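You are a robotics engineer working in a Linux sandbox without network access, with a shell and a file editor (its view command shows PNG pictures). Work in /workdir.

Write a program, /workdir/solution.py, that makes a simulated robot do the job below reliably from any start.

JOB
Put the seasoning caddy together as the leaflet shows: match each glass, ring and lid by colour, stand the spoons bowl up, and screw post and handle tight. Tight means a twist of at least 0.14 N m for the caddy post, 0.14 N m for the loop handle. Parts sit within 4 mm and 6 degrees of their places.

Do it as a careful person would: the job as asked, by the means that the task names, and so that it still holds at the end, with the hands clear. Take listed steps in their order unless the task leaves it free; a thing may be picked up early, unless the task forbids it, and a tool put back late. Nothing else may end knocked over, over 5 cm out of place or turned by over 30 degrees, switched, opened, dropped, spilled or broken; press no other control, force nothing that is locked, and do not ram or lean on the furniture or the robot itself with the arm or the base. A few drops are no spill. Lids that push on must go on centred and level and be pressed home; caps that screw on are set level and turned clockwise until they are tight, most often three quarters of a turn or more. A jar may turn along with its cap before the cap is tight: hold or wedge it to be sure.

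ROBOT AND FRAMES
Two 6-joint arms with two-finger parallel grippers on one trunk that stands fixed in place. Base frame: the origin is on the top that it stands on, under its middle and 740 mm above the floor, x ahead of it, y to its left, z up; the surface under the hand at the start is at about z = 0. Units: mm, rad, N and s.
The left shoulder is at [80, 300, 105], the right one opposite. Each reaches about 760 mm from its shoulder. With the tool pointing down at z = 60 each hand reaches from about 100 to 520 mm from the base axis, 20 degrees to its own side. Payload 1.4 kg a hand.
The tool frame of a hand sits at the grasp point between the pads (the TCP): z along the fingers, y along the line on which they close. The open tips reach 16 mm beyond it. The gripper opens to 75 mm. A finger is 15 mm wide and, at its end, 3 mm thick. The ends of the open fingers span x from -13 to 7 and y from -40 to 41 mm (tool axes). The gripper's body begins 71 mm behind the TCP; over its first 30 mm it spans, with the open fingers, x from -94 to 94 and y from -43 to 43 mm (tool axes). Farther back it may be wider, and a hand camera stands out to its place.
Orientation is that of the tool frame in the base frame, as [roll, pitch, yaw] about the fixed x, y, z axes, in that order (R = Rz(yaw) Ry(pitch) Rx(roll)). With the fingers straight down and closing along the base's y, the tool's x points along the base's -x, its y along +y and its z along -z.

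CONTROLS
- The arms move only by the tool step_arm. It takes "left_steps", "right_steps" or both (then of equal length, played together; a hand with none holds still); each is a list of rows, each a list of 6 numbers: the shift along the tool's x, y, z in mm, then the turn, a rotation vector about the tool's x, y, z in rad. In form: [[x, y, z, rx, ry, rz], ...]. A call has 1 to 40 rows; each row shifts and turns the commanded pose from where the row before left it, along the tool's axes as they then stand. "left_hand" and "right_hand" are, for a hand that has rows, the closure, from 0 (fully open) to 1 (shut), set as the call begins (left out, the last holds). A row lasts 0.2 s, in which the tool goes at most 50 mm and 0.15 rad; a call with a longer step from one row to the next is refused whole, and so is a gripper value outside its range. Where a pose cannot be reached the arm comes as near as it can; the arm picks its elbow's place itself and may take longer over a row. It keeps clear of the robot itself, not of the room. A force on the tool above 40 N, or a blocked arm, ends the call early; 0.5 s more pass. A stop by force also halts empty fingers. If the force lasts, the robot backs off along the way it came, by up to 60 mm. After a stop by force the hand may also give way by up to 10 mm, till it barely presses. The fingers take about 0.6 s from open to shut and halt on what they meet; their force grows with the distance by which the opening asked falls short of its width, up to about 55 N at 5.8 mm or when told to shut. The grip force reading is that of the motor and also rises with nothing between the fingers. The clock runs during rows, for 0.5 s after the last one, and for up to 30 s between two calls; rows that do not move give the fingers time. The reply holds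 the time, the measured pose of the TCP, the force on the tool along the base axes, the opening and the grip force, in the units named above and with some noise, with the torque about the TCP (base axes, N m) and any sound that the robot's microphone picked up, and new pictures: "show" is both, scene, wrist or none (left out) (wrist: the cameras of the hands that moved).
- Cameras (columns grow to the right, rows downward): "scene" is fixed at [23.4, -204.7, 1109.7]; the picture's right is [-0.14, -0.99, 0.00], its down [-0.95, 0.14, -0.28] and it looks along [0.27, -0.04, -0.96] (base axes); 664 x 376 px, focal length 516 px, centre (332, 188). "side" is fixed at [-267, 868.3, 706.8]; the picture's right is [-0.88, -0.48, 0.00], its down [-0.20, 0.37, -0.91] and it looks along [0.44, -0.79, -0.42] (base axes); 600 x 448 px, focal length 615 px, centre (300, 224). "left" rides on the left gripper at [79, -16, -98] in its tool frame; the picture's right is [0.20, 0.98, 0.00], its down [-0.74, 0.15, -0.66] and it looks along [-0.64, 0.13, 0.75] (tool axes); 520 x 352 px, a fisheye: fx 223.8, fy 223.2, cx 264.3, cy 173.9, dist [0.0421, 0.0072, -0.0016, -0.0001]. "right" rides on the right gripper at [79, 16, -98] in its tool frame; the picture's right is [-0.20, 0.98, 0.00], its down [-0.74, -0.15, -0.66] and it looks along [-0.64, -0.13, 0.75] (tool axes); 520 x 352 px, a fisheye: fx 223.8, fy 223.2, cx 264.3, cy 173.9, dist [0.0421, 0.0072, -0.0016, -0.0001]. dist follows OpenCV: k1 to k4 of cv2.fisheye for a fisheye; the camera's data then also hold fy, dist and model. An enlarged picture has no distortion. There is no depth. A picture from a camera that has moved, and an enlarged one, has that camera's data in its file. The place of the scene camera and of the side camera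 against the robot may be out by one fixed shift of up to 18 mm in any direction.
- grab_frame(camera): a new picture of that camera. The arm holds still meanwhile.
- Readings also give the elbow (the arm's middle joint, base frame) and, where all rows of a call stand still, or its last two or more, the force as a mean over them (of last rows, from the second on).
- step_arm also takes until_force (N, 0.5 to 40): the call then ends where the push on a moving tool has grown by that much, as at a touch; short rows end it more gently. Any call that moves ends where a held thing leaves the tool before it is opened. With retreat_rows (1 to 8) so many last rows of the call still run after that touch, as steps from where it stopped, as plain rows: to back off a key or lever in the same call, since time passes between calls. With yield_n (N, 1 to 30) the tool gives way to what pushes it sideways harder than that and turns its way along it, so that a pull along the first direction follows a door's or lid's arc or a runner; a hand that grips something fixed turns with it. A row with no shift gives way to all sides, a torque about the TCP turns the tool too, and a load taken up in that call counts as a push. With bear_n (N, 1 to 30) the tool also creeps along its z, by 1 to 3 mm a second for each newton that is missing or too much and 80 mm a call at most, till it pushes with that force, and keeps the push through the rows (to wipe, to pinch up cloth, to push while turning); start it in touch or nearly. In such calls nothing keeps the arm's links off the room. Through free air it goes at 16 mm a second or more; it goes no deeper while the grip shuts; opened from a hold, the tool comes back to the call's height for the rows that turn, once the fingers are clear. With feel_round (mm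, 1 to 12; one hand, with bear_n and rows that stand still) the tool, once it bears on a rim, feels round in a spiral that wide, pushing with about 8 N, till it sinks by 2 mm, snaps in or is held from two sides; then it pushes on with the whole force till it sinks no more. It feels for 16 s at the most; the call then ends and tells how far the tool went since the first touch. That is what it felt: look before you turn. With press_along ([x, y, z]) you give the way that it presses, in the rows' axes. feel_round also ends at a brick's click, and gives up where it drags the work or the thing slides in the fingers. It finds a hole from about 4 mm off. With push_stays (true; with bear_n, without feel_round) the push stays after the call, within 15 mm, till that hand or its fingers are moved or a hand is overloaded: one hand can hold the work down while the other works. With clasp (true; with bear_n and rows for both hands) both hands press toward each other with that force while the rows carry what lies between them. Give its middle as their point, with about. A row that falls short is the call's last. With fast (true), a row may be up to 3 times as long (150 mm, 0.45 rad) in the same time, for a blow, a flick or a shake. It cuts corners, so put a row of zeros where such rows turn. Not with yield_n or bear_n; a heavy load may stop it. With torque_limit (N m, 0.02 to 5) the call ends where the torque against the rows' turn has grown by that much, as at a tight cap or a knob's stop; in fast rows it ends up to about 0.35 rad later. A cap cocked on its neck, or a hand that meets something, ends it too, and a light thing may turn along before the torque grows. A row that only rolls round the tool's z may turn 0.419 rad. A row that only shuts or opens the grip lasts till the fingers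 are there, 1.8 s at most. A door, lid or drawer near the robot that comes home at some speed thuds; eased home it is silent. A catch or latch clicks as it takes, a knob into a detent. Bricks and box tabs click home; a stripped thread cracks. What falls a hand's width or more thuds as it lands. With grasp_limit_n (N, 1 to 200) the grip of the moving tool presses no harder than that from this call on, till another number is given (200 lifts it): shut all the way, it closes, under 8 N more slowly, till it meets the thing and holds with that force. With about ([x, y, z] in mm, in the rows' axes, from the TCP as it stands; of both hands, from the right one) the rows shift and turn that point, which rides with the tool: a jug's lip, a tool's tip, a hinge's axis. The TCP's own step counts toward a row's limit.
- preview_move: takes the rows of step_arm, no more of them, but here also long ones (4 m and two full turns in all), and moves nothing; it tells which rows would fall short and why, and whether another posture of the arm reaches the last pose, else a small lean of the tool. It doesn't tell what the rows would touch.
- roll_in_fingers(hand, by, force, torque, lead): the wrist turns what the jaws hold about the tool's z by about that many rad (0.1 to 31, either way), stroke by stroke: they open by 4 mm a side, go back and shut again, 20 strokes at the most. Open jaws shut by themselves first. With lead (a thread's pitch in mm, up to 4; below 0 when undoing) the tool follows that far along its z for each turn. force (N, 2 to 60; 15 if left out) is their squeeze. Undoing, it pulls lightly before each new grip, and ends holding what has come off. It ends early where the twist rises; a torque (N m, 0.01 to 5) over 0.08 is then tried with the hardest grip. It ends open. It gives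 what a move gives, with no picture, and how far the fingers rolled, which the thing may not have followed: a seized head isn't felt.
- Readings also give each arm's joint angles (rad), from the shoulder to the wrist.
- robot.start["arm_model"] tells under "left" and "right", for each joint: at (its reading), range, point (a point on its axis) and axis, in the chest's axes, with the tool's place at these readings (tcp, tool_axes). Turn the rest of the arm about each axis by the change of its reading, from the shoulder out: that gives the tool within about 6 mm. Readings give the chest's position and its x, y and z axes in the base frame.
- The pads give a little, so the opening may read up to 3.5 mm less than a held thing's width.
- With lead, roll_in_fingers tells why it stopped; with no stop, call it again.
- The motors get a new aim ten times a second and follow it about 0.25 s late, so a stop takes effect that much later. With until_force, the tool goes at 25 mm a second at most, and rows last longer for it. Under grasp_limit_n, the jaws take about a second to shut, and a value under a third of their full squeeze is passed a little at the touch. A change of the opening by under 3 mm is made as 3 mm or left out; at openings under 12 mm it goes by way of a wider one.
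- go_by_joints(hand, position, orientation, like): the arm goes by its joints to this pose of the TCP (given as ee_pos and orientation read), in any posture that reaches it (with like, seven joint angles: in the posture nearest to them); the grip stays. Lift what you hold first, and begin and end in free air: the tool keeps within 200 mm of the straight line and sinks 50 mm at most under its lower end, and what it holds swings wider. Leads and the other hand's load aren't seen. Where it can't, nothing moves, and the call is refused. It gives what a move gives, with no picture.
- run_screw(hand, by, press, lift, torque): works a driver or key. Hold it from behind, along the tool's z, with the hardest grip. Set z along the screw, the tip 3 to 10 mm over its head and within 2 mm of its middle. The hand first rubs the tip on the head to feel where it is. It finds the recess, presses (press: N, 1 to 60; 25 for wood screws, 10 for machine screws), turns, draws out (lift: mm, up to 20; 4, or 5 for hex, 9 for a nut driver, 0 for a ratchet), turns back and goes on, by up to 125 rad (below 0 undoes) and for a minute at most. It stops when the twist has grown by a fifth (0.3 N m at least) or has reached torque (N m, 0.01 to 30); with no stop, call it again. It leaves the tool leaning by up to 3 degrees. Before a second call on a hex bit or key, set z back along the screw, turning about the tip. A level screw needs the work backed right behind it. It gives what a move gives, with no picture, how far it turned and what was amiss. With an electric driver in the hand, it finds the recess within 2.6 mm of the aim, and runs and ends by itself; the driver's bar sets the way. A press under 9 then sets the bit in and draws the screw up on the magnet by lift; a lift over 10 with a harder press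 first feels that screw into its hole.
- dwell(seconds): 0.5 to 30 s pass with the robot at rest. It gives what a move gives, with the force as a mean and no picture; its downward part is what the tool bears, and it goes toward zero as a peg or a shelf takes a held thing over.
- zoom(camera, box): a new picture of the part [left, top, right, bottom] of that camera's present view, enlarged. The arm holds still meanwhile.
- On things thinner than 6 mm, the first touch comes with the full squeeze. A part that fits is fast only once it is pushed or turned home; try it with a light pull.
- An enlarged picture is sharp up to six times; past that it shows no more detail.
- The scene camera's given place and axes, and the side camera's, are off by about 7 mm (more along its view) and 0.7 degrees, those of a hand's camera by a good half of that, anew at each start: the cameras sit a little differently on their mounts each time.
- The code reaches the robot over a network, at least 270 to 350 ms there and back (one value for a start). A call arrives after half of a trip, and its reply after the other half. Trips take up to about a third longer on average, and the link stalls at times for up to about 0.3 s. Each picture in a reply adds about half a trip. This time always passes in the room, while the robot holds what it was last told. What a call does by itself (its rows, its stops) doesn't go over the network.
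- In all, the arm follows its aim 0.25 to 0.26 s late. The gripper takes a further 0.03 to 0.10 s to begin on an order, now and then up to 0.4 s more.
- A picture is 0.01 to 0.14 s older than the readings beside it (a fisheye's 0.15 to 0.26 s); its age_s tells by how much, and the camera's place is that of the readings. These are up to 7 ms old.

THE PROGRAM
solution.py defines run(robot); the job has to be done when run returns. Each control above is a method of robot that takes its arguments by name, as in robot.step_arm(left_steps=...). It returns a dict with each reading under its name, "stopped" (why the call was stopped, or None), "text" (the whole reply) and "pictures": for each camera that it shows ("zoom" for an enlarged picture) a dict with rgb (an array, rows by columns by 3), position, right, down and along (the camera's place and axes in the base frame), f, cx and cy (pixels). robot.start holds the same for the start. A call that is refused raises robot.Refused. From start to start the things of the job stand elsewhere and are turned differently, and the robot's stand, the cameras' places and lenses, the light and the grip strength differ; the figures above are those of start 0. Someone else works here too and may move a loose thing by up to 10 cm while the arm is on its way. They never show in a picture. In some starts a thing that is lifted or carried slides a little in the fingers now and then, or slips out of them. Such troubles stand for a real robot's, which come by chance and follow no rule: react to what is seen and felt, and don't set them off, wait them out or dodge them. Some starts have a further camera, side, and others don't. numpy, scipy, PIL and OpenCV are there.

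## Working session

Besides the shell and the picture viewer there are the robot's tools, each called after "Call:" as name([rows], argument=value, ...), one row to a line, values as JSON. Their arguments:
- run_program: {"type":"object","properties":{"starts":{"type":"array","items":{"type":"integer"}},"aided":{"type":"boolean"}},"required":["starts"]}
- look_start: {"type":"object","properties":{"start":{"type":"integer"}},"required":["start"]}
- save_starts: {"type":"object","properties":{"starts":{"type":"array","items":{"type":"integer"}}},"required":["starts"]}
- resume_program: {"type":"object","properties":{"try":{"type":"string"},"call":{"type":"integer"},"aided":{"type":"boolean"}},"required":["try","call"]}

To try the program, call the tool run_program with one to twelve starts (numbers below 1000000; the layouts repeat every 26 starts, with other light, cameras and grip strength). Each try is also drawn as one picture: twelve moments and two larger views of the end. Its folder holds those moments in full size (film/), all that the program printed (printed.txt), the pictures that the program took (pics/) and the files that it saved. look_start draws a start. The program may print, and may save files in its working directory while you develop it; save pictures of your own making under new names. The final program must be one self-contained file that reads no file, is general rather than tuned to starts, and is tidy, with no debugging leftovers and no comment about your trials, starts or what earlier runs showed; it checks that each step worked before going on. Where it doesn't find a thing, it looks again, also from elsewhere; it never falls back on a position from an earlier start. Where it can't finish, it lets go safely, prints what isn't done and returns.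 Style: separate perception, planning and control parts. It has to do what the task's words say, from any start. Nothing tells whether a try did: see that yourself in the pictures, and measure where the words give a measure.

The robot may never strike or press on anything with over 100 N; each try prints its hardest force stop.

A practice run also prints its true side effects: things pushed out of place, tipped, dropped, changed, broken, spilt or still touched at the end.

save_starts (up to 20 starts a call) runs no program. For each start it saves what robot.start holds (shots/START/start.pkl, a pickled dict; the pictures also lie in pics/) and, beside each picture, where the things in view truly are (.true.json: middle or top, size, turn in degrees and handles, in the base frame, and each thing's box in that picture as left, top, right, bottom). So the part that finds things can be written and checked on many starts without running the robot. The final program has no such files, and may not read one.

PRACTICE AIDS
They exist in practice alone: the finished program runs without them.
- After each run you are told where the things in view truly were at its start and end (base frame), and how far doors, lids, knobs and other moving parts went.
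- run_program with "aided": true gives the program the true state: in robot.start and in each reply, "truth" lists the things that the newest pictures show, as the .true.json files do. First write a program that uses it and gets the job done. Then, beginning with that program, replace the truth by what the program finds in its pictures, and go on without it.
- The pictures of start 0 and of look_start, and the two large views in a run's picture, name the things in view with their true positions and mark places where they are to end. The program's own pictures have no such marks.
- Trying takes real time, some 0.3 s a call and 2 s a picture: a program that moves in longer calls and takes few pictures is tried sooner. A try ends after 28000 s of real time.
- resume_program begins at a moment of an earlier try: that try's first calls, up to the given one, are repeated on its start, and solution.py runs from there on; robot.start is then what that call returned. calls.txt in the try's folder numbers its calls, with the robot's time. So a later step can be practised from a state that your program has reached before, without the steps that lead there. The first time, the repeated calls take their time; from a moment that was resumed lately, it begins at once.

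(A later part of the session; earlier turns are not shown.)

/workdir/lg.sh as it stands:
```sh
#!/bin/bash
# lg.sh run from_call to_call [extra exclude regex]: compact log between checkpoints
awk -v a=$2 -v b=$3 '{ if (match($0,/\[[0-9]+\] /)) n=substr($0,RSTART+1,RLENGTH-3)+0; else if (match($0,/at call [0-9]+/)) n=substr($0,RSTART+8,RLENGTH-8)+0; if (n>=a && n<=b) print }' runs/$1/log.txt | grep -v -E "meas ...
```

View /workdir/tmp/m.jpg

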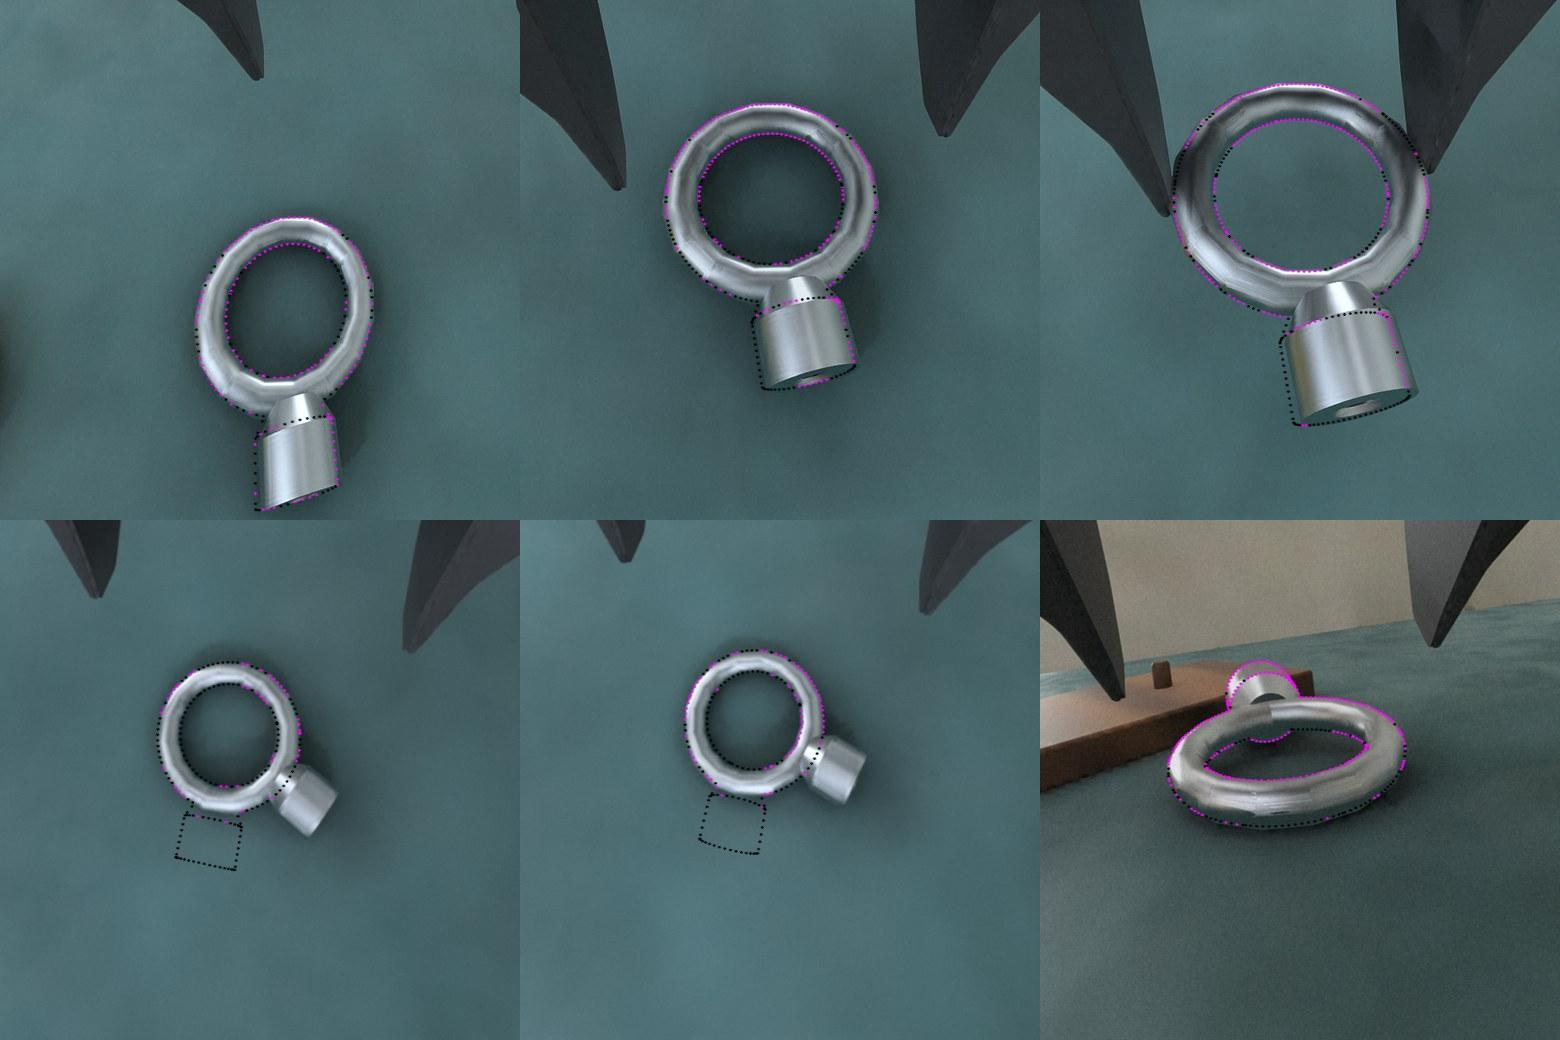

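```bash
cd /workdir && grep -n -A3 -E "\[24[56]\]" runs/022_start0/log.txt | cut -c1-330; grep -A3 -E "\[(209|210)\]" runs/022_start12/log.txt | cut -c1-330; grep -E "^(24[3-8]) " runs/022_start0/trace.txt | cut -c1-220; grep -h "grip error" runs/021*/log.txt runs/022*/log.txt | tr -d '[]' | awk '{print $5}' | sort -n | tr '\n' ' '; W=200 ./lg.sh 022_start5 30 900 "foot|ring frame: q|offset|glass: q|lid: q|stand: q|rack: q|stroke|pressed|width|post: q 0... d|handle: q 0... d|spoon .: q 0... d" | cut -c1-200
```

```text
280:   [245] measure right loop handle: ok q 0.48 0.52 d [ 0.5 -1.5 -0.7] [-1.3  0.1  0. ] m0 slant 97.7 T[213  74   8] y-149 t96 err[6.1 1.4 1.1]
281:   [246] TEXT stopped in row 10 (right hand): the force on the tool changed by as much as was asked; the commanded pose now lies on the row's line, as far along as the tool got
282-grip error [-2.04 -0.08 -0.72  0.01 -0.01  0.  ]
283-width 58.2 43.2
284-   [249] measure right loop handle: ok q 0.49 0.40 d [ 1.5 -2.9 -1.5] [-3.4  0.1  1.3] m14 slant 92.7 T[219  86  46] y-149 t94 err[ 7.1 -0.8  1.5]
   [209] measure right loop handle: ok q 0.72 d [ 0.5 -0.4 -1.1] [-0.2 -0.4 -0.1] m2 slant 95.8 T[299 234   8] y175 t96 err[ 5.5 -2.  -0.5]
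   [210] TEXT stopped in row 9 (right hand): the force on the tool changed by as much as was asked; the commanded pose now lies on the row's line, as far along as the tool got
grip error [ 2.27  0.74  2.46  0.    0.   -0.  ]
width 58.3 42.2
   [213] measure right loop handle: ok q 0.80 d [-0.6  0.3 -0.2] [-0.1  0.4 -1.1] m2 slant 93.8 T[301 234  42] y176 t94 err[ 5.5 -2.  -1.4]
243 step_arm clock 562.6 dt 5.0 real 4.7 cpu 0.3 right rows 16 {} pos [210.2  93.6  48.5] lag [ -4.29 -48.1  -66.66] F [0.0, 1.3, -0.1] M [-0.02, 0.0, 0.0] open 74.9
244 step_arm clock 565.3 dt 2.7 real 2.5 cpu 0.0 right rows 9 {} pos [208.7  94.7  53.9] lag [-1.29  0.93  4.7 ] F [0.3, 1.1, -1.3] M [0.0, -0.02, 0.01] open 74.9
245 zoom clock 565.3 dt 0.0 real 1.8 cpu 0.0 right
246 step_arm clock 569.3 dt 4.0 real 3.5 cpu 0.5 right rows 15 {'until_force': 4} pos [208.3  96.7  25.7] lag [ -0.58   2.1  -27.45] F [0.0, -0.4, 0.7] M [0.0, -0.02, -0.05] open 74.9
247 step_arm clock 570.7 dt 1.4 real 2.4 cpu 0.0 right rows 1 {'grasp_limit_n': 45, 'right_hand': 1.0} pos [209.   96.2  25.6] lag [-0.22  1.38 -0.29] F [-1.0, -3.8, 0.3] M [0.04, 0.0, -0.01] open 58.2
248 step_arm clock 572.9 dt 2.2 real 3.0 cpu 0.0 right rows 6 {} pos [210.8 105.9  64.2] lag [ 1.58 11.08 38.31] F [0.2, 0.4, -0.9] M [-0.01, -0.03, 0.0] open 58.2
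-2.47 -2.37 -2.03 -1.93 -1.89 -1.7 -1.63 -1.57 -1.55 -1.51 -1.48 -1.41 -1.37 -1.27 -1.14 -1.11 -1.05 -1. -0.89 -0.86 -0.82 -0.73 -0.72 -0.72 -0.71 -0.67 -0.66 -0.6 -0.56 -0.52 -0.45 -0.43 -0.41 -0.39 -0.38 -0.29 -0.24 -0.2 -0.15 -0.04 -0.01 -0.01 0.01 0.01 0.05 0.09 0.11 0.16 0.18 0.32 0.33 0.38 0.49 0.51 0.57 0.61 0.65 0.67 0.69 0.76 0.88 0.93 0.96 1.02 1.03 1.06 1.12 1.22 1.36 1.4 1.46 1.46 1.48 1.49 1.49 1.56 1.61 1.63 1.66 1.72 1.83 1.94 1.99 2.08 2.36 2.43 2.46 2.48 2.5 2.65 2.85 3.02 3.26 3.91 4.03 4.22  [30] right ring frame: q 0.92 d [0.8 0.1 -0.5] [-0.1 0.1 0.1] m3 s0.0 T[326 -124 42] y-92 t0 err[8.7 -1.4 0.]
== checkpoint 1 post at call 30, clock 77.4, real 137
 [34] left stand: q 0.96 d [8.2 -7.4 17.3] [-2.5 -4.6 1.3] m9 s0.0 
 [34] left post: q 0.83 d [-1.5 -0.7 0.3] [-0.1 0.6 0.] m1 s0.2 T[371 280 44] y-89 t0 err[2.4 0.6 -0.]
 [37] left stand: q 0.98 d [-1.9 0.7 -0.3] [-0.2 -0.2 0.1] m2 s0.0 
 [37] left post: q 0.84 d [-1.6 0.6 0.6] [-0. 0.2 -0.] m3 s0.1 T[371 280 44] y-89 t0 err[1.1 1. 0.1]
grip error [-0.12 -0.34 1.63 -0.01 -0.01 -0.01]
 [42] left post: q 0.82 d [-3.3 0.2 -0.3] [0.2 -0. -0.1] m8 s1.0 T[367 281 82] y-89 t1 err[1.3 -0.3 1.5]
 [44] TEXT heard: thud
DROPPED post at [396.62 6.07 148.76]
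== checkpoint dropped post at call 45, clock 119.7, real 175
Trouble: dropped on purpose.
 [54] search scene post: q 0.89 0.45 0.24 0.32 0.23 0.33 0.13 c [0.51 0.33 0.23 0.36 0.23 0.35 0.24] a [0.94 0.82 0.94 0.89 0.95 0.81 0.94] d [-0.6 0.2 -1.7] [-0.4 0.1 0.] m1 s0.3 T[402 51 32] y-122 t
 [56] right post: q 0.78 d [-1.7 0.8 -0.] [0.3 -0. 0.2] m1 s0.1 T[402 51 32] y-122 t0 err[5. -0. -0.1]
 [59] right post: q 0.74 d [1.2 -0. 0.1] [0.2 0.2 0.1] m1 s0.2 T[402 51 32] y-122 t0 err[5.9 -0.5 -0.1]
grip error [-1.1 0.87 -0.52 0. -0. 0.]
 [64] right post: q 0.90 d [-0.1 0. 0.2] [0.1 -0. 0.] m0 s0.6 T[401 49 72] y-122 t0 err[6. 0.5 -0.9]
 [66] right ring frame: q 0.92 d [0.4 -2.1 -0.8] [-0.1 0.1 -0.2] m3 s0.0 T[326 -124 42] y-92 t0 err[7.5 0.6 0.]
 [66] right post: q 0.92 d [-0.1 -0. 0.1] [0.1 0.1 0.] m0 s0.3 T[325 -122 136] y-133 t0 err[7.9 0.4 -0.5]
 [69] right ring frame: q 0.91 d [-0.3 1. -0.6] [-0. 0. 0.2] m2 s0.0 T[326 -124 42] y-92 t0 err[7.7 1. 0.]
 [69] right post: q 0.89 d [0. 0. 0.] [-0. -0. -0.] m0 s0.4 T[330 -123 118] y-133 t0 err[7.5 0.5 -0.]
 [72] right ring frame: q 0.92 d [-0.3 0.5 -0.2] [-0. 0. 0.2] m1 s0.0 T[326 -124 42] y-92 t0 err[8.1 1.2 0.]
 [72] right post: q 0.86 d [0. -0.1 0.] [-0.1 0. -0.] m0 s0.3 T[329 -125 118] y-134 t0 err[7.6 1.3 -0.7]
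 [75] right ring frame: q 0.93 d [0.8 -0.5 -0.4] [-0. 0. -0.1] m1 s0.0 T[326 -124 42] y-92 t0 err[8.1 1.2 0.]
 [75] right post: q 0.88 d [-0. -0.1 -0.] [-0. 0.1 -0.] m0 s0.2 T[327 -124 117] y-134 t0 err[8.2 0.5 -0.8]
 [77] right ring frame: q 0.92 d [0.5 -0.7 -0.4] [0. 0. -0.1] m1 s0.0 T[326 -124 42] y-92 t0 err[8.2 1.3 0.]
 [77] right post: q 0.87 d [-0. -0.1 0.1] [-0.1 -0. -0.] m0 s0.2 T[326 -124 116] y-133 t0 err[8.3 1. -0.3]
 [79] right ring frame: q 0.92 d [0.2 0.4 -0.5] [-0. 0.1 -0.] m1 s0.0 T[326 -124 42] y-92 t0 err[8.2 1.2 0.]
 [79] right post: q 0.92 d [-0.2 -0.3 0.2] [-0.1 0.2 -0.] m0 s0.1 T[326 -123 105] y-133 t0 err[8. 0.5 -0.4]
 [82] right ring frame: q 0.90 d [-0.2 -0. -0.5] [-0.1 0. 0.2] m0 s0.0 T[326 -124 42] y-92 t0 err[8.1 1.2 0.]
 [82] right post: q 0.92 d [-0. -0. -0.1] [-0.1 -0.1 0.] m0 s0.1 T[326 -123 105] y-133 t0 err[7.7 0.4 -0.2]
== checkpoint screw at call 82, clock 200.3, real 269
swing right [0. 122.95 -57.05 32.95 25.]
 [84] right post: q 0.86 d [0.1 -0.2 0.4] [-0. -0.1 -0.] m1 s0.2 T[326 -123 105] y-133 t0 err[7.6 0.4 -0.2]
 [86] right post: q 0.84 d [-0. 0.2 -0.1] [-0.1 -0. -0.] m1 s0.2 T[326 -123 105] y-133 t0 err[7.5 0.6 -0.2]
grip error [0.57 0.65 2.48 0. 0.01 -0.]
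 [95] right ring frame: q 0.89 d [-2.2 2.9 -0.6] [0.2 0.2 0.1] m9 s0.1 T[326 -124 42] y-92 t0 err[7.9 2.6 -0.]
 [95] right post: q 0.89 d [-0.1 -0. -0.4] [-0. -0. 0.] m0 s0.2 T[326 -123 104] y48 t0 err[7.7 1.9 0.]
 [102] right ring frame: q 0.90 d [-0.2 0.2 0.] [-0. -0.1 0.] m0 s0.1 T[326 -124 42] y-92 t0 err[8. 2.9 -0.]
 [102] right post: q 0.85 d [-0. -0.1 -0.] [0.1 -0.1 0.] m0 s0.2 T[326 -123 104] y-132 t0 err[7.5 2. -0.5]
 [109] right ring frame: q 0.90 d [0.1 0.4 -0.1] [-0. -0.1 0.] m0 s0.1 T[326 -124 42] y-92 t0 err[8.1 3.2 -0.]
 [109] right post: q 0.89 d [0.1 -0. -0.1] [-0.1 0.1 0.] m0 s0.2 T[326 -123 103] y49 t0 err[7.6 2.3 -0.2]
 [116] right ring frame: q 0.91 d [-0.3 0.7 -0.1] [-0. -0.1 0.1] m1 s0.1 T[326 -123 42] y-92 t0 err[7.9 2.8 0.]
 [116] right post: q 0.90 d [0. 0. -0.] [0. 0. -0.] m0 s0.2 T[326 -123 103] y-131 t0 err[7.3 3. -0.8]
 [123] right ring frame: q 0.92 d [0.2 -0.5 -0.3] [-0. -0.1 -0.1] m1 s0.1 T[326 -123 42] y-92 t0 err[8. 2.6 0.]
 [123] right post: q 0.84 d [-0. 0.1 -0.] [-0.1 -0. 0.] m0 s0.2 T[326 -123 102] y48 t0 err[7.5 2.8 -0.5]
 [130] right ring frame: q 0.92 d [-0.2 -0.2 -0.1] [-0. -0.1 0.] m0 s0.1 T[326 -123 42] y-92 t0 err[7.9 2.5 0.]
 [130] right post: q 0.87 d [0.1 -0.1 -0.] [-0. -0. 0.] m0 s0.2 T[326 -123 101] y-132 t0 err[7.3 2.6 -0.]
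 [137] right ring frame: q 0.90 d [-0.4 0.3 -0.2] [-0. -0.1 0.] m0 s0.1 T[326 -123 42] y-92 t0 err[7.5 2.7 0.]
 [137] right post: q 0.84 d [0. -0.1 -0.1] [0. -0.1 -0.] m0 s0.2 T[326 -123 101] y48 t0 err[7. 2.8 -0.6]
 [144] right ring frame: q 0.91 d [0.1 0.7 -0.3] [0. -0.1 0.1] m1 s0.1 T[326 -123 42] y-92 t0 err[7.6 3.4 0.]
 [144] right post: q 0.89 d [0. -0.1 -0.2] [0. -0. 0.] m0 s0.2 T[326 -123 100] y-132 t0 err[7. 3.5 -0.3]
 [148] TEXT stopped in row 3 (right hand): the torque grew by the amount asked; the commanded pose is now the measured one
 [150] right ring frame: q 0.87 d [4.9 -1.7 0.8] [0. 0. 1.3] m19 s0.1 T[327 -123 42] y-91 t0 err[10.9 2.7 -0.]
 [150] right post: q 0.93 d [0.1 0.2 0.1] [-0. 0.1 -0.] m1 s0.1 T[327 -123 100] y-145 t0 err[11. 3. -0.2]
 [154] TEXT stopped in row 3 (right hand): the torque grew by the amount asked; the commanded pose is now the measured one
 [156] right ring frame: q 0.88 d [2.5 0.4 0.1] [0.1 0. 2.] m7 s0.1 T[329 -123 42] y-89 t0 err[11.6 2.9 -0.]
 [156] right post: q 0.86 d [0.1 0.1 -0.2] [0.1 0. -0.] m0 s0.2 T[329 -122 100] y-144 t0 err[11.3 2.2 -0.3]
== checkpoint 2 yellow glass at call 158, clock 373.9, real 553
 [160] right yellow glass: q 0.78 d [1.4 2.2 3.7] [0.7 0.1 -0.2] m13 s0.0 T[244 54 38] y-59 t0 err[7.3 -0.1 0.1]
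 [163] right yellow glass: q 0.81 d [-1.8 0.9 0.6] [0.2 0.3 -0.1] m6 s0.1 T[244 54 38] y-59 t0 err[6.2 0.4 0.1]
grip error [-0.74 -0.94 0.01 -0. -0.01 -0.01]
 [169] right yellow glass: q 0.82 d [-1.1 1.2 -0.2] [0.6 0.9 0.3] m6 s1.8 T[244 51 74] y-59 t2 err[7. -0.7 -1.2]
 [171] right ring frame: q 0.89 d [-4.1 -4. -3.3] [-0.5 0.5 -0.4] m13 s0.1 T[329 -123 42] y-89 t0 err[10.3 2.2 -0.1]
 [171] right yellow glass: q 0.85 d [-0.5 0. 0.2] [-0.1 0.1 0.] m1 s0.2 T[284 -169 112] y-94 t1 err[8.3 0.9 -0.7]
 [174] right ring frame: q 0.90 d [-0.9 0.8 -0.4] [-0. -0.2 0.] m3 s0.1 T[329 -123 42] y-89 t0 err[9.5 2.5 -0.1]
 [174] right yellow glass: q 0.81 d [-0.5 -0.1 0.2] [-0.1 0.1 0.] m0 s0.3 T[299 -156 96] y-95 t0 err[7.9 1.6 -0.4]
 [176] right ring frame: q 0.90 d [-0.9 0.6 -0.3] [-0.1 -0.2 -0.] m2 s0.2 T[329 -123 42] y-89 t0 err[8.9 2.9 -0.1]
 [176] right yellow glass: q 0.86 d [-0.6 -0.1 0.4] [-0.1 0.1 0.] m1 s0.3 T[300 -157 54] y-95 t0 err[6.2 2.3 -0.5]
 [179] right ring frame: q 0.89 d [-0.2 0.3 0.5] [0.1 -0.3 0.1] m2 s0.2 T[329 -123 42] y-89 t0 err[8.4 3.1 -0.1]
 [179] right yellow glass: q 0.77 d [-0. -1. 0.6] [0.2 -0.2 0.] m4 s0.2 T[299 -157 54] y-94 t0 err[6.8 2. -0.1]
== checkpoint 3 yellow lid at call 179, clock 418.6, real 616
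 [181] right yellow lid: q 0.98 d [4. 4.7 3.7] [0.8 0.1 -0.4] m16 s0.0 T[127 108 15] y-60 t0 err[2.1 1.6 -0.5]
 [184] right yellow lid: NO q 0.00 0.01 d [-24.3 -18.4 -4.9] [-1.1 0.4 0.5] m30 s0.0 T[76 73 15] y-56 t0 err[53.1 36.6 -0.5]
Trouble: the yellow lid is not seen where it should be.
 [194] search scene yellow lid: q 1.00 c [0.75] a [0.88] d [-1.3 2. -0.9] [-0.2 -0.1 0.] m0 s0.0 T[76 73 15] y-56 t0 err[2.7 -0.1 -0.5]
 [197] right yellow lid: q 0.91 d [-0.4 2.3 1.7] [0.5 0.3 0.1] m5 s0.0 T[76 73 15] y-56 t0 err[2.5 0.6 -0.5]
 [199] right yellow lid: q 0.95 d [-0. 0.1 1.1] [0.2 0.5 -0.] m6 s0.1 T[76 73 15] y-56 t0 err[3. 0.2 -0.5]
grip error [0.21 -0.44 1.46 0.01 -0. -0.]
 [204] right yellow lid: q 0.97 d [-1.4 0.9 0.3] [-0.3 0.6 0.1] m4 s0.9 T[78 75 53] y-56 t1 err[4.5 -0.8 -0.1]
 [206] TEXT heard: thud
DROPPED yellow lid at [186.64 16.55 150.4]
== checkpoint dropped yellow lid at call 207, clock 487.4, real 690
Trouble: dropped on purpose.
 [218] search scene yellow lid: q 1.00 c [0.8] a [0.92] d [1.1 1.7 -0.5] [-0.1 -0.2 -0.] m0 s0.0 T[150 5 15] y-83 t0 err[3.9 -0.4 -0.5]
 [220] right yellow lid: q 1.00 d [-1.2 -1.6 -1.] [-0.3 0.2 0.] m3 s0.0 T[150 5 15] y-83 t0 err[3.4 -1. -0.5]
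 [223] right yellow lid: q 0.99 d [-1.3 0.8 -0.8] [-0.2 0.3 -0.1] m7 s0.1 T[150 5 15] y-83 t0 err[2.6 -0.1 -0.5]
grip error [-1.35 0.57 0.76 -0. -0.01 -0.]
 [228] right yellow lid: q 0.98 d [-1. -0.6 -0.] [-0.1 0.3 0.1] m1 s1.0 T[149 1 53] y-83 t1 err[3.6 -0.1 -0.]
 [230] right ring frame: q 0.87 d [-2. -4.3 -4.2] [-0.6 0.4 -0.1] m20 s0.1 T[329 -123 42] y-89 t0 err[6.6 3.7 -0.2]
 [230] right yellow glass: q 0.70 d [-0.1 -0.1 0.4] [0.1 -0. 0.] m1 s0.2 T[299 -157 54] y-94 t0 err[5.5 2.5 -0.1]
 [230] right yellow lid: q 0.97 d [-0.1 -0.1 0.1] [0. -0. -0.] m0 s0.3 T[284 -171 134] y-84 t0 err[7.9 2.5 -1.1]
 [233] right ring frame: q 0.91 d [-0.5 1.5 -1.2] [-0. -0.2 0.3] m6 s0.1 T[329 -123 42] y-89 t0 err[6. 4.9 -0.2]
 [233] right yellow glass: q 0.64 d [-0. 0. 0.3] [0.1 -0.1 0.] m1 s0.2 T[299 -157 54] y-94 t0 err[5.2 3.8 -0.1]
 [233] right yellow lid: q 0.95 d [-0. -0. 0.] [0.1 -0.1 -0.] m0 s0.4 T[299 -159 114] y-84 t0 err[7.1 4.4 -1.2]
 [235] right ring frame: q 0.92 d [0.4 -0. -0.7] [0. -0.2 -0.] m2 s0.1 T[329 -123 42] y-89 t0 err[6.1 5.2 -0.2]
 [235] right yellow glass: q 0.66 d [-0.1 -0.1 0.4] [0.1 -0.1 0.] m1 s0.2 T[299 -157 54] y-94 t0 err[5.3 3.9 -0.1]
 [235] right yellow lid: q 0.97 d [-0.1 -0.1 0.] [-0. 0. -0.] m0 s0.2 T[298 -158 112] y-84 t0 err[6.8 4. -1.4]
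 [237] right ring frame: q 0.91 d [0.1 0.3 -1.1] [-0. -0.2 0.] m3 s0.1 T[329 -123 42] y-89 t0 err[6.1 5.3 -0.2]
 [237] right yellow glass: q 0.69 d [-0.3 -0.1 0.5] [0.1 -0.2 -0.] m2 s0.2 T[299 -157 54] y-94 t0 err[5.2 4. -0.1]
 [237] right yellow lid: q 0.93 d [-0.1 -0. 0.] [-0.2 0.1 0.] m0 s0.5 T[299 -157 100] y-84 t0 err[7.2 4.3 -1.5]
 [240] right ring frame: q 0.93 d [0.7 -0.7 -0.6] [0.1 -0.2 -0.1] m2 s0.2 T[329 -123 42] y-89 t0 err[5.9 5.4 -0.2]
 [240] right yellow glass: q 0.44 0.44 d [0.2 -0.2 0.1] [-0. 0.1 0.] m2 s0.2 T[299 -157 54] y-94 t0 err[5.2 4.1 -0.1]
 [240] right yellow lid: q 0.86 d [1.3 -0.4 -0.1] [-0. -0.1 0.] m5 s0.1 T[299 -157 100] y-84 t0 err[6.3 3.6 -0.3]
== checkpoint 4 loop handle at call 240, clock 555.9, real 773
 [244] left stand: q 0.95 d [2.5 -3.8 -0.3] [-0.4 -0.2 -0.2] m9 s0.0 
 [244] left loop handle: q 0.91 d [-3.2 -0.4 0.8] [-0.2 -0.3 -0.] m2 s0.2 T[465 281 51] y-90 t0 err[-2.9 5.8 0.1]
 [246] left stand: q 0.96 d [-1. 0.3 -3.2] [0.1 0.4 0.1] m4 s0.1 
 [246] left loop handle: q 0.87 d [-0.9 0.3 0.5] [-0.2 0.1 -0.] m2 s0.2 T[465 281 51] y-90 t0 err[-6.1 7.9 0.4]
grip error [-0.84 1.36 1.72 -0. -0.01 -0.]
 [251] left loop handle: q 0.67 d [-1.8 -0.3 -1.8] [0.1 0.2 1.] m6 s1.0 T[461 283 88] y-90 t1 err[-5.6 7.9 1.4]
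DROPPED loop handle at [369.37 293.35 91.36]
== checkpoint dropped loop handle at call 254, clock 592.0, real 813
Trouble: dropped on purpose.
 [263] search scene loop handle: q 0.91 0.36 0.19 0.40 0.27 0.27 c [0.27 0.23 0.17 0.17 0.15 0.09] a [0.9 0.92 0.93 0.93 0.93 0.8] d [-3.5 -8.7 2.1] [0.9 -0. -8.5] m8 s0.5 T[418 285 51] y-89 t0 err[-6
 [265] left loop handle: q 0.79 d [0.6 -1.6 4.9] [-0.6 -0.6 -2.3] m5 s0.6 T[418 285 51] y-89 t0 err[-5.2 10.7 -11.1]
 [268] left loop handle: q 0.71 d [-1.4 -3.6 1.] [0.2 -0.1 0.8] m9 s0.7 T[418 285 51] y-89 t0 err[-6.2 7.6 -10.1]
grip error [1.26 3.82 -1.11 -0.01 0.01 0.01]
 [273] left loop handle: q 0.80 d [-2.8 -0.5 0.] [2.5 0. -1.5] m38 s2.4 T[420 285 90] y-90 t2 err[-6.5 7.1 -8.7]
 [275] left ring frame: q 0.72 d [-9.3 -19.3 -0.4] [-0.7 -0.2 -0.5] m40 s0.2 T[329 -123 42] y-89 t0 err[-1. -3.7 -0.2]
 [275] left post: q 0.87 d [-0.1 -0.4 -0.1] [0. -0.2 0.3] m1 s0.1 T[329 -122 100] y-144 t0 err[-1.4 -4.5 -0.6]
 [275] left loop handle: q 0.92 d [-0.3 0.2 0.3] [0.2 0.2 0.5] m2 s0.3 T[340 -105 199] y-61 t1 err[-1.4 -3.2 -0.8]
 [278] left ring frame: q 0.87 d [-0.3 -0.7 0.5] [-0.2 -0.2 -0.1] m1 s0.2 T[329 -123 42] y-89 t0 err[-1.8 -3. -0.2]
 [278] left post: q 0.86 d [-0.3 -0.5 0.1] [-0.1 -0. -0.1] m4 s0.1 T[329 -122 100] y-144 t0 err[-2.2 -3.2 -0.5]
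 [278] left loop handle: q 0.92 d [-0.2 0.6 0.3] [0. -0.1 0.4] m1 s0.2 T[329 -122 180] y-62 t1 err[-2.1 -2.5 0.1]
 [280] left ring frame: q 0.88 d [-0.3 0.1 -0.6] [-0.1 0.1 -0.] m1 s0.2 T[329 -123 42] y-89 t0 err[-2.4 -2.5 -0.2]
 [280] left post: q 0.89 d [-0.2 -0.1 0.1] [-0.2 -0. -0.5] m1 s0.1 T[329 -122 100] y-144 t0 err[-2.5 -2.8 -0.5]
 [280] left loop handle: q 0.93 d [-0.2 -0.6 0.3] [0.4 0.6 0.2] m7 s0.7 T[329 -122 164] y-62 t0 err[-2.3 -2.3 -0.3]
 [284] left ring frame: q 0.87 d [0.1 1.2 -2.1] [0.2 0.1 0.1] m2 s0.2 T[329 -123 42] y-88 t0 err[-2.6 -1.4 -0.2]
 [284] left post: q 0.98 d [0.1 0.5 0.2] [-0. 0.1 0.2] m2 s0.1 T[329 -122 100] y-144 t0 err[-2.9 -1.7 -0.4]
 [284] left loop handle: q 0.93 d [0.3 -0. -0.5] [0.3 0.1 -0.8] m1 s0.5 T[329 -122 164] y-61 t0 err[-2.3 -1.4 -0.6]
== checkpoint screw at call 284, clock 658.3, real 916
== checkpoint 5 spoon 4 at call 284, clock 658.3, real 916
 [289] right spoon rack: q 0.94 d [1.2 -0.9 -0.4] [-0. 0.1 0.4] m1 s0.0 
 [289] right spoon 4: q 0.75 d [1.4 -1. 0.] [-0. 2.1 -1.4] m2 s2.1 T[317 -566 63] y-119 t0 err[15. 8.4 -0.6]
 [291] right spoon rack: q 0.85 d [-1.7 -0.7 -1.6] [-0. -0. 0.1] m3 s0.0 
 [291] right spoon 4: q 0.77 d [-0.5 -0.3 0.1] [-0.2 -0. 1.5] m1 s2.1 T[317 -566 63] y-119 t0 err[13.7 8.5 -0.6]
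grip error [1.82 -0.86 1.94 0.01 0. 0.]
 [295] right spoon 4: q 0.79 d [0.1 -1.3 1.1] [-0.3 0.4 -0.2] m2 s2.2 T[314 -564 103] y-119 t0 err[15.3 10. 0.4]
 [297] TEXT heard: thud
DROPPED spoon 4 at [432.89 -319.29 159.15]
== checkpoint dropped spoon 4 at call 298, clock 700.7, real 967
Trouble: dropped on purpose.
 [308] search scene spoon 4: q 0.83 0.28 0.19 0.37 0.40 0.22 c [0.63 0.62 0.19 0. 0.23 0.01] a [0.91 0.61 0.41 0.48 0.51 0.42] d [-2.9 6.5 1.2] [-0.3 0.3 10.7] m4 s0.2 T[421 -353 58] y-48 t0 err[9.3 9
 [310] right spoon 4: q 0.66 d [0. 1.1 -1.] [0.5 1.3 8.6] m8 s1.3 T[421 -353 58] y-48 t0 err[9.1 10.7 -1.2]
 [313] right spoon 4: q 0.72 d [-0.3 0.5 -0.2] [-0.3 0.6 4.4] m9 s1.8 T[421 -353 58] y-48 t0 err[8.3 11.3 -1.3]
grip error [-2.78 0.76 -1.7 0. -0.01 0.01]
 [317] right spoon 4: q 0.80 d [-2.8 0.2 0.6] [1.7 -2. 1.3] m12 s1.7 T[422 -352 99] y-48 t2 err[7.6 13.2 -1.1]
 [319] right yellow lid: q 0.94 d [0.9 2.2 -0.9] [0. -0. -0.3] m2 s0.2 T[300 -158 100] y-84 t0 err[2.9 5.4 -0.4]
 [319] right ring frame: q 0.90 d [-0.2 -0.2 -0.7] [0. -0. -0.6] m4 s0.2 T[329 -123 42] y-88 t0 err[2.4 7.2 -0.2]
 [319] right spoon 4: q 0.95 d [1.5 1.8 0.] [-0.1 1.6 -0.1] m4 s1.0 T[395 -123 132] y37 t1 err[1.1 9.1 0.8]
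 [322] right yellow lid: q 0.98 d [0.4 -0.2 -0.3] [-0. 0. 0.4] m0 s0.2 T[300 -158 100] y-84 t0 err[3.2 5.6 -0.8]
 [322] right ring frame: q 0.89 d [0.1 -0.3 -0.4] [-0. -0.1 -0.4] m5 s0.2 T[329 -123 42] y-88 t0 err[2.4 7. -0.2]
 [322] right spoon 4: q 0.88 d [0.6 0.5 -0.1] [0. 0.4 0.6] m1 s0.5 T[392 -121 112] y37 t2 err[1.7 8.9 0.4]
 [325] right yellow lid: q 0.98 d [-0. 0. -0.] [-0. 0. -0.] m0 s0.2 T[300 -158 100] y-84 t0 err[3.2 5.8 -0.8]
 [325] right ring frame: q 0.87 d [-0. -0.1 -0.3] [-0. -0.1 -0.1] m1 s0.2 T[329 -123 42] y-88 t0 err[2.4 7.1 -0.2]
 [325] right spoon 4: q 0.89 d [-0.1 0.6 -0.1] [-0.4 0.2 0.] m3 s0.3 T[396 -121 116] y37 t1 err[1.2 8.8 -0.2]
 [328] right yellow lid: q 1.00 d [-0. 0.1 0.1] [-0. 0. -0.1] m0 s0.2 T[300 -158 100] y-84 t0 err[3.1 5.8 -0.9]
 [328] right ring frame: q 0.87 d [-0. 0. -0.3] [-0. -0.1 -0.1] m1 s0.2 T[329 -123 42] y-88 t0 err[2.4 7.1 -0.2]
 [328] right spoon 4: q 0.85 d [0.4 1. -0.6] [-0.4 0.7 0.1] m3 s0.7 T[394 -122 115] y37 t1 err[1.1 9.8 -0.8]
 [330] right yellow lid: q 0.98 d [-0.3 0.6 -0.1] [-0. 0. -0.5] m0 s0.3 T[300 -158 100] y-84 t0 err[3.1 5.8 -0.9]
 [330] right ring frame: q 0.87 d [-0. 0.1 -0.5] [-0.1 -0.1 -0.] m1 s0.2 T[329 -123 42] y-88 t0 err[2.3 7.1 -0.2]
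 [330] right spoon 4: q 0.77 d [0.1 0. 0.2] [0.1 -0.3 -0.3] m0 s0.4 T[395 -121 99] y37 t1 err[1.8 9.8 -0.2]
 [334] right yellow lid: hid q 0.00 d [0. -0. -0.] [0. -0. 0.] m0 s0.3 T[300 -158 100] y-84 t0 err[3.1 5.8 -0.9]
 [334] right ring frame: q 0.81 d [0.3 -1.2 -0.8] [-0.1 -0. -0.1] m3 s0.2 T[329 -123 42] y-88 t0 err[2. 7.5 -0.2]
 [334] right spoon 4: q 0.74 d [-0.1 -0.2 -0.1] [-0.4 0.8 -1.2] m0 s0.9 T[393 -121 78] y37 t0 err[1.5 9.1 -2.]
== checkpoint 6 spoon 2 at call 334, clock 782.2, real 1091
 [336] right spoon rack: q 0.90 d [0. -1.6 -1.6] [-0.1 -0.4 -0.1] m4 s0.0 
 [336] right spoon 2: q 0.78 d [0.7 -0.4 0.] [-1.2 0.7 0.3] m1 s1.5 T[211 -507 63] y-119 t0 err[10.8 4.4 -0.6]
 [339] right spoon rack: q 0.94 d [1.4 -0.2 -0.5] [-0.4 -0.1 0.3] m4 s0.1 
 [339] right spoon 2: q 0.91 d [-0.7 0.1 -0.1] [0.8 0.2 -0.5] m2 s1.1 T[211 -507 63] y-119 t0 err[11.5 4.3 -0.6]
grip error [-1.76 0.52 0.96 -0.01 0. 0.]
 [343] right spoon 2: q 0.80 d [-1.6 -2.5 2.7] [0.2 1.8 0.5] m7 s2.4 T[211 -508 102] y-119 t0 err[12.8 6.5 1.5]
 [345] TEXT heard: thud
DROPPED spoon 2 at [318.23 -392.45 161.63]
== checkpoint dropped spoon 2 at call 346, clock 817.7, real 1133
Trouble: dropped on purpose.
 [356] search scene spoon 2: q 0.06 0.14 0.87 0.23 0.12 0.24 c [0.53 0.03 0.66 0. 0.55 0.03] a [0.53 0.76 0.95 0. 0.71 0.76] d [-6.3 8.5 -0.] [0. -0.2 -8.6] m5 s0.2 T[299 -416 58] y-75 t0 err[11. 6.1 
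 [358] right spoon 2: q 0.79 d [-1.8 0.5 -0.6] [0.8 0.9 -6.2] m5 s1.0 T[299 -416 58] y-75 t0 err[10.2 7.2 -0.9]
 [361] right spoon 2: q 0.64 d [0.6 0.1 0.8] [-0.2 0.4 -0.9] m1 s1.0 T[299 -416 58] y-75 t0 err[10. 7.5 -0.8]
grip error [-0.68 -0.12 -1.27 -0.01 0. -0.]
 [365] right spoon 2: q 0.77 d [0. -2.5 1.8] [1. 1.5 -0.7] m6 s2.2 T[300 -416 98] y-75 t1 err[10.2 9.1 0.2]
 [367] right yellow lid: q 0.80 d [-2. 1.6 1.] [0.2 -0.1 -1.8] m3 s0.2 T[300 -158 100] y-84 t0 err[2.7 6.4 -0.9]
 [367] right ring frame: q 0.90 d [-0. -0.2 0.8] [0.1 -0.3 -0.4] m4 s0.3 T[329 -123 42] y-88 t0 err[1.9 7.8 -0.2]
 [367] right spoon 2: q 0.88 d [-0.5 0.1 1.1] [0.2 -0.4 -0.2] m2 s0.5 T[335 -206 135] y-23 t2 err[5.1 7.5 -1.1]
 [370] right yellow lid: q 0.75 d [0.7 -0.6 0.5] [0.1 -0. 0.8] m1 s0.2 T[300 -158 100] y-84 t0 err[2.7 6.8 -0.9]
 [370] right ring frame: q 0.91 d [0.2 -0.2 -0.1] [0. -0.1 -0.3] m2 s0.3 T[329 -123 42] y-88 t0 err[1.9 8.1 -0.2]
 [370] right spoon 2: q 0.80 d [1.2 0.1 0.4] [-0.2 0.8 -0.2] m2 s0.3 T[331 -185 115] y-21 t1 err[4.8 7.5 -0.7]
 [372] right yellow lid: q 0.93 d [-0.3 -0.1 0.] [0. 0. -0.1] m0 s0.2 T[300 -158 100] y-84 t0 err[2.6 6.9 -0.9]
 [372] right ring frame: q 0.92 d [-0. 0. -0.1] [0. -0.1 -0.2] m1 s0.3 T[329 -123 42] y-88 t0 err[1.9 8.1 -0.2]
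 [372] right spoon 2: q 0.80 d [1.2 0.1 0.3] [-0.2 0.9 -0.2] m2 s0.0 T[331 -186 117] y-22 t1 err[4.7 7.5 -0.9]
 [374] right yellow lid: q 0.89 d [-0.2 0.5 0.2] [0.1 0. -0.4] m0 s0.2 T[300 -158 100] y-84 t0 err[2.6 7. -0.9]
 [374] right ring frame: q 0.92 d [0. 0.1 -0.1] [-0. -0.1 -0.1] m1 s0.3 T[329 -123 42] y-88 t0 err[1.9 8.1 -0.2]
 [374] right spoon 2: q 0.83 d [0.8 -0. -0.] [-0. 0.4 -0.3] m1 s0.1 T[331 -186 95] y-24 t1 err[5.1 7.4 -1.3]
 [377] right yellow lid: q 0.93 d [-0.2 -0.3 0.2] [0.1 0. 0.1] m0 s0.3 T[300 -158 100] y-84 t0 err[2.6 7. -0.9]
 [377] right ring frame: q 0.94 d [-0. -0. 0.1] [0. -0.2 -0.1] m0 s0.3 T[329 -123 42] y-88 t0 err[1.9 8.2 -0.2]
 [377] right spoon 2: q 0.73 d [0.1 0.2 0.] [0.1 0.6 -11.] m1 s0.4 T[331 -186 78] y-25 t0 err[3.7 7.7 -1.8]
== checkpoint end at call 380, clock 891.9, real 1222
real time 1222
```

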